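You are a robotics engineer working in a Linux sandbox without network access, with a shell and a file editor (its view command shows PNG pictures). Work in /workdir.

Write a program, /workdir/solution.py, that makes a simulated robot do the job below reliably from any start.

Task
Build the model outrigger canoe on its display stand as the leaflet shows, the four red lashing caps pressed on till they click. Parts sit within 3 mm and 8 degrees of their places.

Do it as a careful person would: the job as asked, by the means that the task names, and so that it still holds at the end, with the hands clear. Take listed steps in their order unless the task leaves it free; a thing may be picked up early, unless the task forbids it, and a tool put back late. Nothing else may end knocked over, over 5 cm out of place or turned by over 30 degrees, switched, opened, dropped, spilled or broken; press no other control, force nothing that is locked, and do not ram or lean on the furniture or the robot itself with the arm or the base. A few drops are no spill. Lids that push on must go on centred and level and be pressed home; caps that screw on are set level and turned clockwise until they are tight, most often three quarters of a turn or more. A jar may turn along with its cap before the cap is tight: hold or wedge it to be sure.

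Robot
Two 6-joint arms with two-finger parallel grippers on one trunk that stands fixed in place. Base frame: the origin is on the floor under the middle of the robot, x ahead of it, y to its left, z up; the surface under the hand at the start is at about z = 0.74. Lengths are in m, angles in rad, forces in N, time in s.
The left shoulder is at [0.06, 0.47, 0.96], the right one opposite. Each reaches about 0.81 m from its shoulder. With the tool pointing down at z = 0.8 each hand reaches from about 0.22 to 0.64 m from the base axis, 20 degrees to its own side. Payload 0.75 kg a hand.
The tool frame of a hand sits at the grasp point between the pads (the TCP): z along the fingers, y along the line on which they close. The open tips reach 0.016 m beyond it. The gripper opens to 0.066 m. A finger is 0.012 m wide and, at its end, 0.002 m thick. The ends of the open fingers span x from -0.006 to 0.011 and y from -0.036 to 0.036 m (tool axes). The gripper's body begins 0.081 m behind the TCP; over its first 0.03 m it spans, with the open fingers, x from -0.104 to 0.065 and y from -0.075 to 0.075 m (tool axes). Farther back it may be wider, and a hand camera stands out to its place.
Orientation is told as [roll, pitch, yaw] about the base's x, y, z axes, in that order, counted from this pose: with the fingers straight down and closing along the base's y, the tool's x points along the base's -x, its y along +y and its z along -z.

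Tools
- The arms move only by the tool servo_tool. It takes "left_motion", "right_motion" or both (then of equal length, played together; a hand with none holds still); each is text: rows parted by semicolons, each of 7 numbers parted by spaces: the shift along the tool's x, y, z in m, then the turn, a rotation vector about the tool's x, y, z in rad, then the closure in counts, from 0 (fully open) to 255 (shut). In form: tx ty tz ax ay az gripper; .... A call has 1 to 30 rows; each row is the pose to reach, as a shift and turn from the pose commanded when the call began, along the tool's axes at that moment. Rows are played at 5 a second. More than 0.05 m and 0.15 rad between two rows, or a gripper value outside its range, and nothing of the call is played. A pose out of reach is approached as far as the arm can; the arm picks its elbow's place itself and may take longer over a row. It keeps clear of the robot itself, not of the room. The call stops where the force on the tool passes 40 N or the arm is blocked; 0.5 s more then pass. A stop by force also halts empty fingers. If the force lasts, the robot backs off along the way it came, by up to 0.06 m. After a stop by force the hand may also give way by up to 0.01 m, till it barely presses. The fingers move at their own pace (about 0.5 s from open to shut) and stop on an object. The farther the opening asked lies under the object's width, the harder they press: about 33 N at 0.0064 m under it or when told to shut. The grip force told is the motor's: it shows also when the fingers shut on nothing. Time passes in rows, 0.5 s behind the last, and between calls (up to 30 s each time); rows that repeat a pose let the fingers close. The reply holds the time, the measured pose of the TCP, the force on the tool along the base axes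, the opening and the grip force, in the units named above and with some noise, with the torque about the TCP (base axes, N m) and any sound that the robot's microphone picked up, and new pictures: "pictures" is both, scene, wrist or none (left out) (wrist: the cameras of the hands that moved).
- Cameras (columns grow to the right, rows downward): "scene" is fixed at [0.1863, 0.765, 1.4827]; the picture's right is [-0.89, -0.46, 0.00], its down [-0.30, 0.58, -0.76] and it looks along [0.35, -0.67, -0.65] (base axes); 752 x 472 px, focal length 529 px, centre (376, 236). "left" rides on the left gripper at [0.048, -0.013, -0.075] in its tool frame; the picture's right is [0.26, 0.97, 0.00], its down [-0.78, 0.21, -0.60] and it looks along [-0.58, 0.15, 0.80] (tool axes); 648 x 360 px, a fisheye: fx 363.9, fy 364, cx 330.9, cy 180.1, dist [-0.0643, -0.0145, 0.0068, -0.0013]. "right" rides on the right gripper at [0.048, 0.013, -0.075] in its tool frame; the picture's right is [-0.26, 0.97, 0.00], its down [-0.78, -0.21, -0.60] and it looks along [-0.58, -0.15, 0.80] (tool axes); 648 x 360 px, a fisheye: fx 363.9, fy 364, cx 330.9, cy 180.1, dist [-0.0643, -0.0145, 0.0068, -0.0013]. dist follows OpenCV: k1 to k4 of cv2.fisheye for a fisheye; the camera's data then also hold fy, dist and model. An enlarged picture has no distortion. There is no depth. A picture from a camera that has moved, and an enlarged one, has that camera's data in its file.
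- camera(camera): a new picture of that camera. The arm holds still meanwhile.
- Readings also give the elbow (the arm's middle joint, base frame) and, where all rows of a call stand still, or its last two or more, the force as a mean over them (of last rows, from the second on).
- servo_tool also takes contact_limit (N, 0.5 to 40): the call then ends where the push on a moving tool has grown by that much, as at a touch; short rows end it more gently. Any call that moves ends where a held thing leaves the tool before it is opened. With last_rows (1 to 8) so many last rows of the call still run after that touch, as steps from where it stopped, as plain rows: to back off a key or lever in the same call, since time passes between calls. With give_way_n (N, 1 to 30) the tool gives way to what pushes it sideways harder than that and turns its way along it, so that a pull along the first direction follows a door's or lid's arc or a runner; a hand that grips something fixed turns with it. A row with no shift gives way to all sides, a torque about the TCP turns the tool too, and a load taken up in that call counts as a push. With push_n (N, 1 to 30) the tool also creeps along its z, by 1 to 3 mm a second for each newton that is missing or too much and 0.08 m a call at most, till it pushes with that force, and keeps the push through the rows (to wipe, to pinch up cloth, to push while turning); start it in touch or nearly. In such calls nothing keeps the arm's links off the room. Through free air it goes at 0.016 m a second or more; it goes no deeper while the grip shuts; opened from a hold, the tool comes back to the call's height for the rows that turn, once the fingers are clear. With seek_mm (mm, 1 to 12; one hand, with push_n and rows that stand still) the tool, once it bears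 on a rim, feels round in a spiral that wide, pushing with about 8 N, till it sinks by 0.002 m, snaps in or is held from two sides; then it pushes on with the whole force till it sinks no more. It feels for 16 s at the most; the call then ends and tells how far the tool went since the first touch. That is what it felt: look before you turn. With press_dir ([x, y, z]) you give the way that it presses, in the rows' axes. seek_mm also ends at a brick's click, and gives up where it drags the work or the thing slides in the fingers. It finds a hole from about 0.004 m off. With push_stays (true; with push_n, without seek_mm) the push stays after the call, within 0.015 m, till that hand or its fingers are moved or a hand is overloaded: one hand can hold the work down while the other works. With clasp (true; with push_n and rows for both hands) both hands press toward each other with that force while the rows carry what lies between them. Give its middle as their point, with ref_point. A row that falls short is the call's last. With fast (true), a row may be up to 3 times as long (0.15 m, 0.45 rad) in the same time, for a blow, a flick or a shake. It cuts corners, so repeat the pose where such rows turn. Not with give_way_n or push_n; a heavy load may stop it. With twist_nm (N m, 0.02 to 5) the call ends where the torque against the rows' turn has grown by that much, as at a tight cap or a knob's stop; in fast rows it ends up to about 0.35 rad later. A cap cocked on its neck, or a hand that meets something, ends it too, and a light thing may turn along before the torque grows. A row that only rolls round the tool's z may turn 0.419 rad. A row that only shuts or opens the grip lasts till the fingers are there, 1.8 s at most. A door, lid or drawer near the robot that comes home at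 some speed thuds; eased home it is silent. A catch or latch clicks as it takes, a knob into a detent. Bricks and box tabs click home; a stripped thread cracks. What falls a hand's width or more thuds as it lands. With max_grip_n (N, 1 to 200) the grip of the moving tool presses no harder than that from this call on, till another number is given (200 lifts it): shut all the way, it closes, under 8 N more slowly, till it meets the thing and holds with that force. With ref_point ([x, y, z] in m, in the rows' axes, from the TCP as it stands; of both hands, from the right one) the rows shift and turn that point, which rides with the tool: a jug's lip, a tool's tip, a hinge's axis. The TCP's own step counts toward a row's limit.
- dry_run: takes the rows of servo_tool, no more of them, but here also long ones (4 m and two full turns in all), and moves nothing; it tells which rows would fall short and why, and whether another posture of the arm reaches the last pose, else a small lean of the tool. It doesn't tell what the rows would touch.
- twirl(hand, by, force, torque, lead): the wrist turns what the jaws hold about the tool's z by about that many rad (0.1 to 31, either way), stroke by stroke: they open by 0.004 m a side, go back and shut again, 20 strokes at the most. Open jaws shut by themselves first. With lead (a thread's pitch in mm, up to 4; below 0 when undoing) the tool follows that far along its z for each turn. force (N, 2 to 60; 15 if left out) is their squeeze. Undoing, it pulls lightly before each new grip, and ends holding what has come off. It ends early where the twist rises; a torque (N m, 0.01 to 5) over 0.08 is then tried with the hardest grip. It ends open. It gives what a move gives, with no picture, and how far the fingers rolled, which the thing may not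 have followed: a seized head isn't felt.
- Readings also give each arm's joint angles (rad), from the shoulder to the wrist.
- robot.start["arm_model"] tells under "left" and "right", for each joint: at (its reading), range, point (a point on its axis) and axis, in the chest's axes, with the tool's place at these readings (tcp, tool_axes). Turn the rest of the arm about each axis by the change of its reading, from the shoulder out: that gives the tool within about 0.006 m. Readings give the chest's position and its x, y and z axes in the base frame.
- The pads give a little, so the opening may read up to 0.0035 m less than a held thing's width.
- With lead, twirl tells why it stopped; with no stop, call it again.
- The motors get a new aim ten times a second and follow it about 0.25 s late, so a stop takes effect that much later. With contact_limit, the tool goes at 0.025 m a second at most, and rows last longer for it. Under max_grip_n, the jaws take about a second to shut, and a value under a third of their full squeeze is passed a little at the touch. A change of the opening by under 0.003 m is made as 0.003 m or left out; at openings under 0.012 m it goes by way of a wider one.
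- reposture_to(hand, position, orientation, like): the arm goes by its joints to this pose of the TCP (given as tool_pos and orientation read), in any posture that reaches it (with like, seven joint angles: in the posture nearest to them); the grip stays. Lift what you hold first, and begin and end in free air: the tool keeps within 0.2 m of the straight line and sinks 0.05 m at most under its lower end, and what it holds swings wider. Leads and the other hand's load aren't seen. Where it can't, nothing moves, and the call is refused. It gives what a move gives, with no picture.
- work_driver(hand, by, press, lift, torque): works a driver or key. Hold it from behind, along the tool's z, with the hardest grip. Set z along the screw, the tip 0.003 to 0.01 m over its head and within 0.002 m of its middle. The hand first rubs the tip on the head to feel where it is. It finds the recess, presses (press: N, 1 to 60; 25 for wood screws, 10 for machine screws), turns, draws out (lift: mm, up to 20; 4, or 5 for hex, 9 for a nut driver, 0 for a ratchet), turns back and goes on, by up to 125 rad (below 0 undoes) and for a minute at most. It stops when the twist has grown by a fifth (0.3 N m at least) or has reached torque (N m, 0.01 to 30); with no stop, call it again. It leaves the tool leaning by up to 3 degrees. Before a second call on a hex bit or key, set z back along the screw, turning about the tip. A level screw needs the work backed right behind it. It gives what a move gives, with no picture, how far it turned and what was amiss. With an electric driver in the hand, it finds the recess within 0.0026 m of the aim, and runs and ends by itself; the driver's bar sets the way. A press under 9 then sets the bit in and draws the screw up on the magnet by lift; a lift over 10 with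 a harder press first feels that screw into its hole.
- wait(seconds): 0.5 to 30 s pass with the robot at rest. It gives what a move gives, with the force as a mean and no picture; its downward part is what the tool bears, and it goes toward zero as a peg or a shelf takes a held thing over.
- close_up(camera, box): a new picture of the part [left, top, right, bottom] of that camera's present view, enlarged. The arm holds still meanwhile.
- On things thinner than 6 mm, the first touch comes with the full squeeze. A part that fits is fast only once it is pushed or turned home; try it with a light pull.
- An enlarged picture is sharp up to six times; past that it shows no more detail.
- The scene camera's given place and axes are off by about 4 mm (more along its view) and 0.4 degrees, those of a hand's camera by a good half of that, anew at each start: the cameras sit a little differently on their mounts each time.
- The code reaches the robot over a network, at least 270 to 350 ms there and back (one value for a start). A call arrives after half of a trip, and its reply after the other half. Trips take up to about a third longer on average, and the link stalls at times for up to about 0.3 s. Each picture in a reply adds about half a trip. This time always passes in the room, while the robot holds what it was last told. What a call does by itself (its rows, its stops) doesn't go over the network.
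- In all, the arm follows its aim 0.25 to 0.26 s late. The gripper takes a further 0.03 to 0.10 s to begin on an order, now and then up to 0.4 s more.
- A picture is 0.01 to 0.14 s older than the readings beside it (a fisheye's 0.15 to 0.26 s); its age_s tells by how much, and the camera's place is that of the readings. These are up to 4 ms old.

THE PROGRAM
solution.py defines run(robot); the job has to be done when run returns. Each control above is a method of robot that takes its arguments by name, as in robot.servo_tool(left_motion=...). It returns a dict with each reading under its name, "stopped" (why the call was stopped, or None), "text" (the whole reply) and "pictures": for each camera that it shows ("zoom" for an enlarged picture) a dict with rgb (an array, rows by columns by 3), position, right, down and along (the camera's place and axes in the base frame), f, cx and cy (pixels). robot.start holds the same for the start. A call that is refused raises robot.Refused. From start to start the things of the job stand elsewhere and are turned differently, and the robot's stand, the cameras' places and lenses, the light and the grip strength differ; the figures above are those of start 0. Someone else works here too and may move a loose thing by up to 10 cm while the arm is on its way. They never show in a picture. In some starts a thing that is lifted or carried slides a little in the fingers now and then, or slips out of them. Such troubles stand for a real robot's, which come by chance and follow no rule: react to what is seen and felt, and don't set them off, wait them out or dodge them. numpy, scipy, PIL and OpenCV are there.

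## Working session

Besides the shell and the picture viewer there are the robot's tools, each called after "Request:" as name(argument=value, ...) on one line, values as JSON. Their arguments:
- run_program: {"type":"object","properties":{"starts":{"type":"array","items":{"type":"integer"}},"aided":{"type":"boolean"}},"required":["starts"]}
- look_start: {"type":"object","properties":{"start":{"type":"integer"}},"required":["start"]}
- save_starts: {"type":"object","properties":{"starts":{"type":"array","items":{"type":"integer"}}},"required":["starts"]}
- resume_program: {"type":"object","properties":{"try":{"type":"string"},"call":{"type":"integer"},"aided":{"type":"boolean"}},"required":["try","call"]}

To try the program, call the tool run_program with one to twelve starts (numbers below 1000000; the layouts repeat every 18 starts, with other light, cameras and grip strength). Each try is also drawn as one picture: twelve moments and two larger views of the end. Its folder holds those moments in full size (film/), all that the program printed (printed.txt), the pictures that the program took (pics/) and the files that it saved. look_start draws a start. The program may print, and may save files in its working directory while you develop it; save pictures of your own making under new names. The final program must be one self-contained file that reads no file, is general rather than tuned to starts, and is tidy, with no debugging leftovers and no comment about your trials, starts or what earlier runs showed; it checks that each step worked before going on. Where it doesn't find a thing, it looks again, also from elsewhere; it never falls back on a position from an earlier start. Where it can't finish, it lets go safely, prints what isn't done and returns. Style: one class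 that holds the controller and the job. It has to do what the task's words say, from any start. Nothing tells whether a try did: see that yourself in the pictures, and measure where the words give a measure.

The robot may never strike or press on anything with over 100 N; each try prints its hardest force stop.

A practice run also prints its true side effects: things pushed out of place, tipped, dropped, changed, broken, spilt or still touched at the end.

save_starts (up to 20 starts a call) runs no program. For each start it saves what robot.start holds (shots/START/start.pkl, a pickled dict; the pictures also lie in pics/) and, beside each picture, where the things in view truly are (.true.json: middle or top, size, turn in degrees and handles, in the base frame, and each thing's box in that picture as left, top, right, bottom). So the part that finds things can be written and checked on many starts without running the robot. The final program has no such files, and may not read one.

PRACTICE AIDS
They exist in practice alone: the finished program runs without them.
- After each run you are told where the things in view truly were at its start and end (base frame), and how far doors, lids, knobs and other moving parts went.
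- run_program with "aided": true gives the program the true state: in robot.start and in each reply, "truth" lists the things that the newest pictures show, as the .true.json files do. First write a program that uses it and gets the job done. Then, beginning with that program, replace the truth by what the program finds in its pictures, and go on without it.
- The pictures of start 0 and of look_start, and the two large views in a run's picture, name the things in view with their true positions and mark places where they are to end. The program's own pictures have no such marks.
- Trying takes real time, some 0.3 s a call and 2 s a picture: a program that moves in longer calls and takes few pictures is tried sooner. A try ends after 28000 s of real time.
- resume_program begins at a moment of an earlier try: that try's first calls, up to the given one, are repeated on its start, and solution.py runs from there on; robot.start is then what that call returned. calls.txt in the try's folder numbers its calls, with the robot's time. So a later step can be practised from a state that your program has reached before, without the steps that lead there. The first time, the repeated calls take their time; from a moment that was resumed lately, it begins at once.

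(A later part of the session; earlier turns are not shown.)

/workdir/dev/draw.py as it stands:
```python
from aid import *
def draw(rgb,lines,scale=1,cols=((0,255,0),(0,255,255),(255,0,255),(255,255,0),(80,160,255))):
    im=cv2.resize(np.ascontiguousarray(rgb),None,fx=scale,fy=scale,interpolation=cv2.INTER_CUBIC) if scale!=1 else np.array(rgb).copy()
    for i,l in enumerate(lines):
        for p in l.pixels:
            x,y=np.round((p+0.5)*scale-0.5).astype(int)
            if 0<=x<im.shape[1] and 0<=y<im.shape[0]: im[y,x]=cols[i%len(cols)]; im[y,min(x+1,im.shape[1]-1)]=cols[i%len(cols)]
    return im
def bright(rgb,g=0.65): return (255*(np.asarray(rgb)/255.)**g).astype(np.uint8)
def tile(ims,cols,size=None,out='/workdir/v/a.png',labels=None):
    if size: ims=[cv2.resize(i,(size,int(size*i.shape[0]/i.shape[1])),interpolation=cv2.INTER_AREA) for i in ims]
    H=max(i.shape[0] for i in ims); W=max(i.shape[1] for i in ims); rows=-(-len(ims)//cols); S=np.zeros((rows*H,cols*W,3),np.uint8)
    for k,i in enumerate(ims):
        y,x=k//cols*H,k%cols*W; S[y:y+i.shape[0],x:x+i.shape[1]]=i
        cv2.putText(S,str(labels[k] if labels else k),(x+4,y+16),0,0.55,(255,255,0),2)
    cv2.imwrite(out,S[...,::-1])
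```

View /workdir/v/a.png

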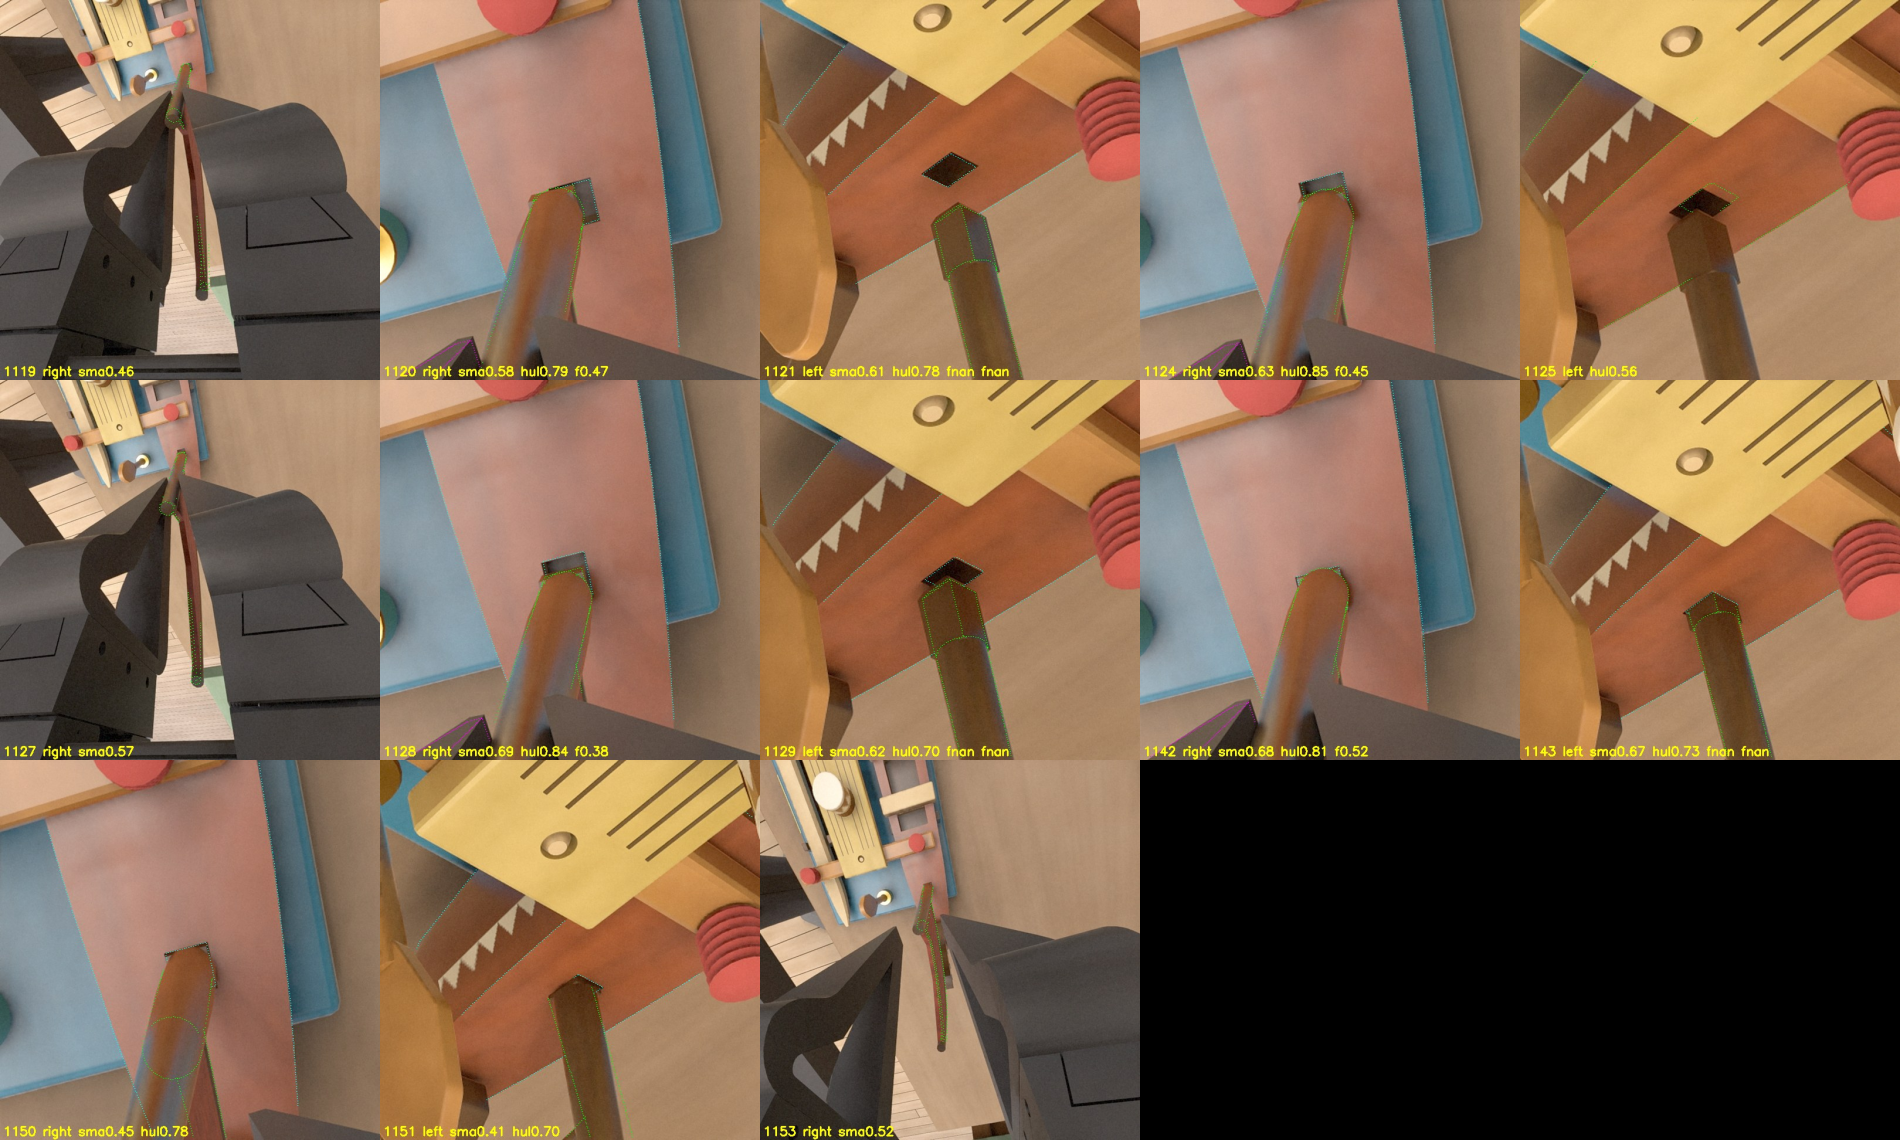

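```bash
cd /workdir/dev; python devkit.py 038_start49 "[857,858,871,872,881,882,885,886,889,890,899,900,903,904,907]" 5 380
```

```text
(no output)
```

View /workdir/v/a.png

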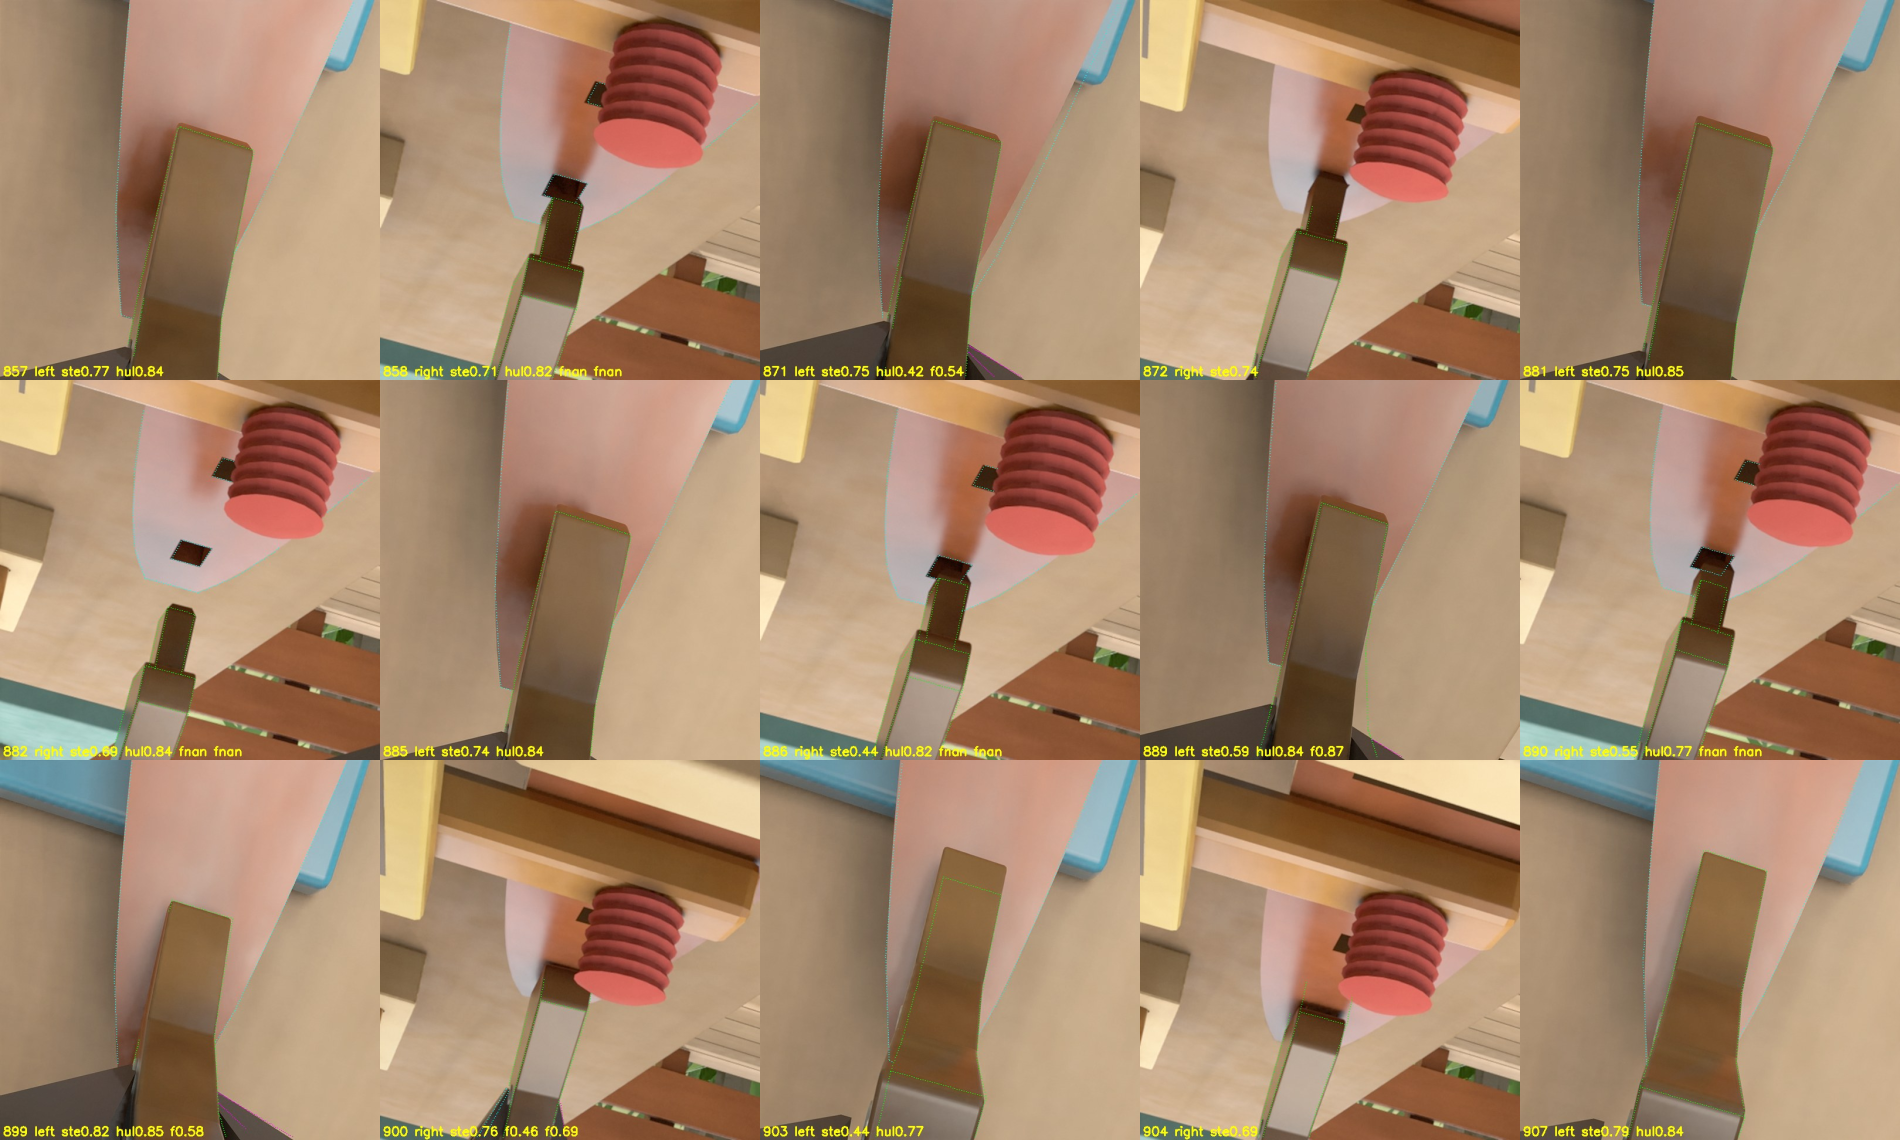

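```bash
cd /workdir/dev; sed -n '/----- 20 small/,/^\[1437/p' ../runs/038_start45/log.txt | cut -c1-125 | head -32; python devkit.py 038_start45 "[1361,1363,1368,1370,1377,1378,1381,1382,1385,1386,1388,1389,1415,1416,1419]" 5 380
```

```text
[1355 2415s] ----- 20 small_sail
[1355 2415s] plan 4.67 left [ 0.  0. 37.] [ 0.525  0.525 -0.669] handover
[1357 2424s]   sighted small_sail [0.796]
[1359 2426s]   sighted small_sail [0.759 0.812 0.783]
[1361 2430s] grip small_sail left 9.7 10.1
[1367 2455s]   sighted small_sail [0.588]
[1369 2457s]   sighted small_sail [0.512 0.604 0.786]
[1371 2461s] grip small_sail right 6.2 6.7
[1375 2471s] plan 2.02 right [  0.   0. 137.] [-0.866  0.    -0.5  ] None
[1380 2486s]   insp [0.5 nan] [0.7  0.79] rel [-3.9 -4.7 33.8 -1.9  1.8  0.3]
[1384 2490s]   insp [0.25  nan] [0.69 0.81] rel [ 1.  -0.2 18.1  0.1 -0.2  0.1]
[1386 2490s]   REGAIN small_sail [0.648 0.469] [ -2.638   0.075   3.146  -4.372 -15.8    -8.272]
[1388 2490s]   insp [0.33 0.  ] [0.6  0.82] rel [ 2.9  2.  15.5  0.8 -1.1 -0.1]
[1389 2497s] SETBACK the small_sail did not go in
[1389 2497s] plan 2.02 right [  0.   0. 137.] [-0.866  0.    -0.5  ] None
[1394 2508s]   insp [0.39  nan] [0.73 0.71] rel [ 2.1 -2.5 32.1 -0.6 -0.3  0.2]
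[1396 2508s]   REGAIN small_sail [0.737 0.5  ] [ -0.563   0.631   0.726 -20.652  -5.968   3.49 ]
[1398 2508s]   insp [0.43  nan] [0.7  0.71] rel [ 2.3 -2.5 31.5 -0.7 -0.5 -0.9]
[1402 2515s]   insp [0.4  0.42] [0.31 0.5 ] rel [ 0.8 -0.1 17.1  0.  -0.2 -0.1]
[1404 2515s]   REGAIN small_sail [0.726 0.391] [-0.659  0.36  -1.337 -4.015 -1.861 23.093]
[1406 2515s]   insp [0.41  nan] [0.71 0.48] rel [ 2.  -3.  16.9 -1.3 -0.2 -0.9]
[1413 2530s]   trimmed 6 [-1.4 -0.3  0.  -0.5 -0.4  0.2] 3.6
[1414 2531s]   down 10.5 [-0.6  1.2 14.  -0.4  0.6 -0.5] [-9.4, -3.4, 5.4]
[1416 2531s]   insp [0.45 0.09] [0.54 0.63] rel [ 0.1 -0.7 12.5 -0.9  0.2 -0.4]
[1418 2531s]   REGAIN small_sail [0.728 0.392] [ 2.865  1.022 -2.482 10.063 10.771 13.849]
[1420 2531s]   insp [0.37 0.17] [0.53 0.63] rel [-0.8 -2.5 16.2 -2.   0.8 -0.2]
[1423 2538s]   insp [0.35 0.24] [0.72 0.7 ] rel [-1.9 -0.8 28.9 -1.2  1.  -0. ]
[1425 2538s]   REGAIN small_sail [0.762 0.441] [-0.699  1.516  0.568 -8.212 -5.683  0.667]
[1427 2538s]   insp [0.31 0.16] [0.48 0.71] rel [-1.9  1.7 28.8 -0.9  0.8 -0.6]
[1431 2545s]   insp [0.3  0.13] [0.69 0.68] rel [ 1.4  0.4 17.2 -0.2 -0.3 -0.2]
[1433 2545s]   REGAIN small_sail [0.744 0.504] [ -1.462   0.299   0.958 -15.126  -9.329 -21.475]
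[1435 2545s]   insp [0.29 0.07] [0.63 0.69] rel [ 2.2  3.7 15.9  1.1 -0.7 -0.3]
```

View /workdir/v/a.png

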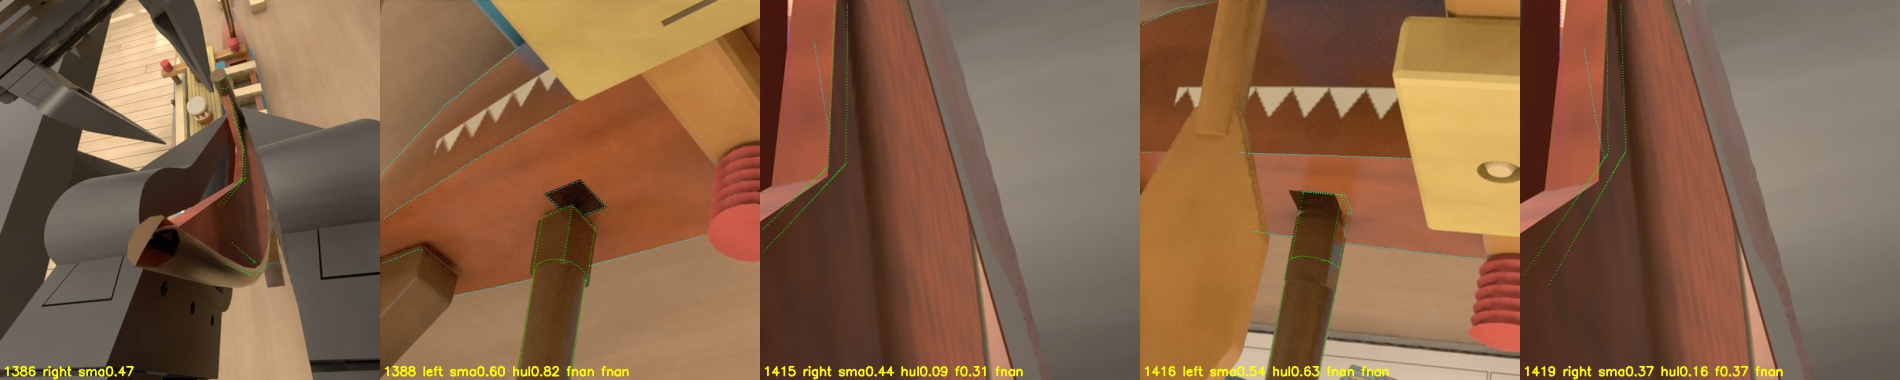

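```bash
cd /workdir; ls; wc -l src/*.py
```

```text
dev
pics
runs
shots
solution.py
src
start0
v
    72 src/body.py
   474 src/core.py
   313 src/fit.py
   127 src/forms.py
   157 src/geo.py
   493 src/hands.py
   244 src/job.py
   113 src/kit.py
   219 src/seek.py
   141 src/shapes.py
   267 src/sight.py
  2620 total
```

```bash
cd /workdir; cat src/job.py
```

```text
from fit import *


class Job(Fit):
    # -------------------------------------------------------------- bringing the stand within reach

    @staticmethod
    def stand_gaps(poses, points, with_hull):
        """For each pose of the stand, the gap between the points and its board, and the hull's place on it if asked."""
        points = points[np.unique((points[:, :2] / 0.006).round(), axis=0, return_index=True)[1], :2]
        local = (points - poses[:, None, :2, 3]) @ poses[:, :2, :2]
        gaps = (np.abs(local) - TOPS["stand"][:2]).max(2)
        if with_hull:
            gaps = np.minimum(gaps, (np.abs(local - [0, 0.0556]) - [0.205, 0.022]).max(2))
        return gaps.min(1, initial=1)

    def work_cost(self, poses, points):
        """How badly the stand would suit the work: it should lie across, near the front, between the arms and with room around it."""
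        x, y = poses[:, :2, 3].T
        return (np.maximum(x - self.front, 4 * (self.front - x)) / 0.06 + (y / 0.09) ** 2 + np.arcsin(np.abs(poses[:, 0, 0]).clip(0, 1)) / 0.3
                + np.clip(1 - self.stand_gaps(poses, points, True) / 0.035, 0, 1.3))

    def best_drag(self, hands, without=()):
        """The best way for one of the hands to drag the stand, were these things gone."""
        stand = self.the("stand")
        W, grasps, solid = self.pose(stand), KINDS["stand"].grasps, self.cloud([stand, *without])
        riders = np.concatenate([solid, *[apply(self.pose(thing), thing.form.skin) for thing in self.things if thing.parent is stand]])
        across = (np.pi - heading(W)) % np.pi - np.pi / 2
        moves = itertools.product(np.linspace(0, self.front - W[0, 3], 13), (0, 0.02, -0.02, 0.05, -0.05, 0.08, -0.08, 0.12, -0.12, -0.16),
                                  across * np.array([1, 0.7, 0.35, 0]))
        paths = np.array([[frame(rotation(Z * turn * share) @ W[:3, :3], W[:3, 3] + np.array([x, y, 0]) * share) for share in np.linspace(0, 1, 9)]
                          for x, y, turn in moves])
        points = solid[norm(solid[:, :2] - W[:2, 3] + [0.1, 0], axis=1) < 0.45]
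        gaps = np.array([self.stand_gaps(paths[:, i], points, self.the("hull").parent is stand) for i in range(9)]).T
        costs = self.work_cost(paths[:, -1], points) + np.maximum(0, 0.5 - gaps[:, 2:].min(1) / 0.04)
        starts = {hand: self.stances("stand", W, hand, riders, 0.01)[0] for hand in hands}
        for i in np.argsort(costs):
            if (gaps[i] >= np.minimum(gaps[i, 0] - MM + 0.002 * np.arange(9), 0.007)).all():
                tools = paths[i, 2::3, None] @ np.array([grasp.T for grasp in grasps])
                options = [(cost, hand, j) for hand in hands for j, cost in enumerate(starts[hand] + self.awkwardness(hand, tools, WIDEST, 0.01).max(0))]
                for cost, hand, j in sorted(options)[:3]:
                    if np.isfinite(cost + sum(self.tightness(hand, T, grasps[j].width, solid) for T in tools[:, j])):
                        return Record(cost=costs[i], path=paths[i], hand=hand, grasp=grasps[j], effort=cost)
        return Record(cost=np.inf, path=W[None], effort=0)

    def drag(self, path, hand, grasp):
        stand = self.the("stand")
        self.make_room(hand, path[::4] @ grasp.T)
        self.pick(stand, hand, grasp)
        self.play(hand, [self.solve(hand, shifted(W, Z * (self.pose(stand)[2, 3] - W[2, 3])) @ inverse(stand.T)) for W in path[1:]], 0.06, learn=False)
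        pivot = frame(p=apply(self.tool(hand), PAD))
        self.release(hand, None)
        self.lay(stand, 3, 0.08, pivot)
        riders = [thing for thing in self.things if thing.parent is stand]
        for thing in riders:
            self.loosen(thing, 0.5, 0.005)
        self.peer(hand, apply(self.pose(stand), np.array([[0.06, 0, 0.04], [-0.06, 0, 0.04]])), (0.26, 0.36), across=[0.5 * X, 0.5 * Y])
        if not self.look(self.arms[hand].camera, [stand, *riders[:2]])[0] > FAIR:
            self.lose(stand, "the stand is not where it was dragged")

    def clear_way(self, without=()):
        """Parks the small parts that keep the stand from a good place."""
        for _ in range(4):
            loose = [thing for thing in self.loose() if thing.kind not in ("hull", "float") and self.pose(thing)[2, 3] < TABLE + 0.015
                     and self.ground(self.pose(thing)[:3, 3]) == TABLE]
            best, hands = self.best_drag(HANDS, [*without, *loose]), self.free_hands()
            self.note("clear %.2f %.2f" % (self.best_drag(hands, without).cost, best.cost))
            if not best.cost + 0.7 < self.best_drag(hands, without).cost:
                return
            clouds = [apply(self.pose(thing), thing.form.skin) for thing in loose]
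            gaps = [min(self.stand_gaps(best.path, points, False).min(), self.stand_gaps(best.path[-1:], points, True)[0] - 0.012) for points in clouds]
            blocks = [thing for i in np.argsort(gaps) for thing in [loose[i]] if gaps[i] < 0.008 and np.isfinite(self.access(thing)[0])]
            if not blocks:
                return
            self.park(blocks[0], np.concatenate([apply(W, self.the("stand").form.skin[::4] * [1.55, 1.2, 1]) for W in best.path]))

    def bring_stand(self, good_enough=lambda: False):
        """Drags the stand toward the robot, as far as there is room or till it is good enough."""
        stand = self.the("stand")
        for _ in range(4):
            if good_enough():
                return
            now, best = self.work_cost(self.pose(stand)[None], self.cloud([stand]))[0], self.best_drag(self.free_hands())
            self.note("drag %.2f -> %.2f" % (now, best.cost))
            if best.cost > now - 0.45:
                return
            self.drag(best.path, best.hand, best.grasp)

    def hold_up(self, step):
        """Takes the float or the hull out of the stand's way, with the hand that is not needed for dragging."""
        stand, thing, finish = self.the("stand"), step.thing, {}
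        for hand in HANDS:
            best = self.best_drag([OTHER[hand]], [thing])
            here, stand.T = stand.T, best.path[-1]
            finish[hand] = np.minimum(self.finishing(step, thing)[hand], 3 + self.leverage(step)) + 2 * min(best.cost, 20) + 0.3 * best.effort
            stand.T = here
        self.retire(self.fetch(thing, finish, 0))

    def make_way(self, step):
        """Brings the cradles for the float or the hull within easy reach."""
        def cost():
            return min(costs.min() for costs in self.finishing(step, step.thing).values())

        if step.kind == "float":
            self.bring_stand(lambda: cost() < 1.5)
            if cost() > 2.2 and step.thing.parent is None:
                self.hold_up(step)
                self.bring_stand(lambda: cost() < 1)
        else:
            if step.thing.parent is None:
                self.clear_way([step.thing])
                self.hold_up(step)
            self.bring_stand()

    # -------------------------------------------------------------- the job

    def choose(self, step):
        """Takes the loose part of the step's kind that is easiest to get at."""
        loose = [thing for thing in self.things if thing.kind == step.kind and thing.step is None]
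        if not any(thing.found for thing in loose):
            self.find_again(loose[0])
        step.thing = min((thing for thing in loose if thing.found), key=lambda thing: self.access(thing)[0])
        step.thing.step = step

    def install(self, step):
        if step.thing is None:
            self.choose(step)
        thing = step.thing
        for hand in set(HANDS) - set(self.free_hands(thing)):
            self.set_aside(hand)
        if step.kind in ("float", "hull") and thing.parent is not self.the("stand"):
            self.make_way(step)
        if step.kind == "tiki" and thing.parent is None:
            self.face(thing, 3)
        if thing.parent is self.the("stand"):
            self.reconsider(step)
        if thing.parent is not self.the("stand") or not self.in_place(step):
            hand = self.fetch(thing, self.finishing(step, thing))
            self.present(step, hand)
            self.insert(step, hand)
            self.let_go(step, hand)
        if step.kind == "tiki":
            self.face(thing, 6)
        if not self.in_place(step):
            raise Setback("the %s does not sit right" % step.kind)
        step.done = True

    def recover(self):
        """After a setback: finds out what the hands still hold, and looks for what has been lost."""
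        for hand, arm in self.arms.items():
            thing = arm.load
            if thing and self.opening(hand) < max(arm.held_at - 0.012, min(0.6 * MM, arm.held_at / 2)):
                arm.load = None
                self.forget(thing, fallen=True)
                self.slide(hand, shifted(self.tool(hand), Z * 0.03))
            elif thing is self.the("stand"):
                self.release(hand, None)
                self.forget(thing)
        for thing in self.things:
            if not thing.found and (thing.step or thing.kind == "stand"):
                self.find_again(thing)

    def persist(self, action, *arguments, tries=7):
        """Does something, recovering from its setbacks."""
        for attempt in range(tries):
            try:
                if attempt:
                    self.recover()
                return action(*arguments)
            except Setback as setback:
                self.note("SETBACK", setback)
                last = setback
        raise last

    def try_to(self, action, *arguments, tries):
        """The same for something that the rest of the job does not depend on."""
        try:
            self.persist(action, *arguments, tries=tries)
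        except Setback as setback:
            print(setback)

    def review(self):
        """Looks the canoe over from several sides, and reopens the steps whose parts are not as they should be."""
        stand, steps, rays = self.the("stand"), self.steps[1:], []
        doubted = list(steps)
        for hand in 3 * HANDS:
            if not doubted:
                break
            self.retire(OTHER[hand])
            points = np.array([self.middle(step.thing) for step in doubted])
            size = norm(points - points.mean(0), axis=1).max()
            if self.peer(hand, points, (0.18 + 0.6 * size, 0.28 + 0.6 * size), across=rays):
                camera = self.arms[hand].camera
                rays.append(0.7 * unit(points.mean(0) - self.pose(camera)[:3, 3]))
                self.loosen(stand, [1, 1, 0.1], [0.001, 0.001, 0.004])
                self.look(camera, [stand, self.the("hull"), self.the("float")])
                for step in [step for step in doubted if unit(apply(inverse(self.pose(camera)), self.middle(step.thing))) @ unit([0, -0.15, 1]) > 0.8]:
                    self.loosen(step.thing, 0.4, 0.4 * MM / step.thing.form.radius)
                    score = self.look(camera, [step.thing, step.hosts[0].thing])[0]
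                    self.note("review", step.kind, round(score, 2), self.rel(step))
                    if score > FAIR and self.in_place(step):
                        doubted = [other for other in doubted if other is not step]
        for step in doubted:
            step.done = False

    def build(self):
        self.persist(self.survey)
        self.steps[0].thing, self.steps[0].done = self.the("stand"), True
        self.snap("step0")
        self.carry_on()

    def carry_on(self):
        stand = self.the("stand")
        for _ in range(3):
            for i, step in enumerate(self.steps):
                if not step.done:
                    self.note("-----", i, step.kind)
                    self.persist(self.install, step)
                    if step.kind == "hull" and self.work_cost(self.pose(stand)[None], self.cloud([stand]))[0] > 0.5:
                        self.try_to(self.clear_way, tries=3)
                        self.try_to(self.bring_stand, tries=3)
                    caps = [other for other in self.steps if other.kind == "cap" and other.done]
                    if step.kind == "cap" and len(caps) % 2 == 0 and not all(cap.clicked for cap in caps[-2:]):
                        self.try_to(self.press, caps[-2:], self.clicks + sum(not cap.clicked for cap in caps[-2:]), tries=4)
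                    self.snap("step%d" % i)
            self.try_to(self.review, tries=3)
            if all(step.done for step in self.steps):
                return

    def let_down(self, hand):
        """Lowers what a hand holds till it bears on something, and lets go of it there."""
        with contextlib.suppress(Setback):
            self.slide(hand, self.grounded(hand, self.tool(hand)), learn=False, contact_limit=8)
        self.release(hand, None)

    def finish(self):
        """Puts down what the hands still hold, takes them clear and tells what is left to do."""
        for hand, arm in self.arms.items():
            for action in (self.set_aside, self.set_aside, self.let_down, self.retire, self.retire):
                if arm.load or action == self.retire:
                    with contextlib.suppress(Setback):
                        action(hand)
        undone = [step.kind for step in self.steps if not step.done] + ["click of a cap"] * max(0, 4 - self.clicks)
        print("Not done: " + ", ".join(undone) if undone else "The canoe is built.")
```

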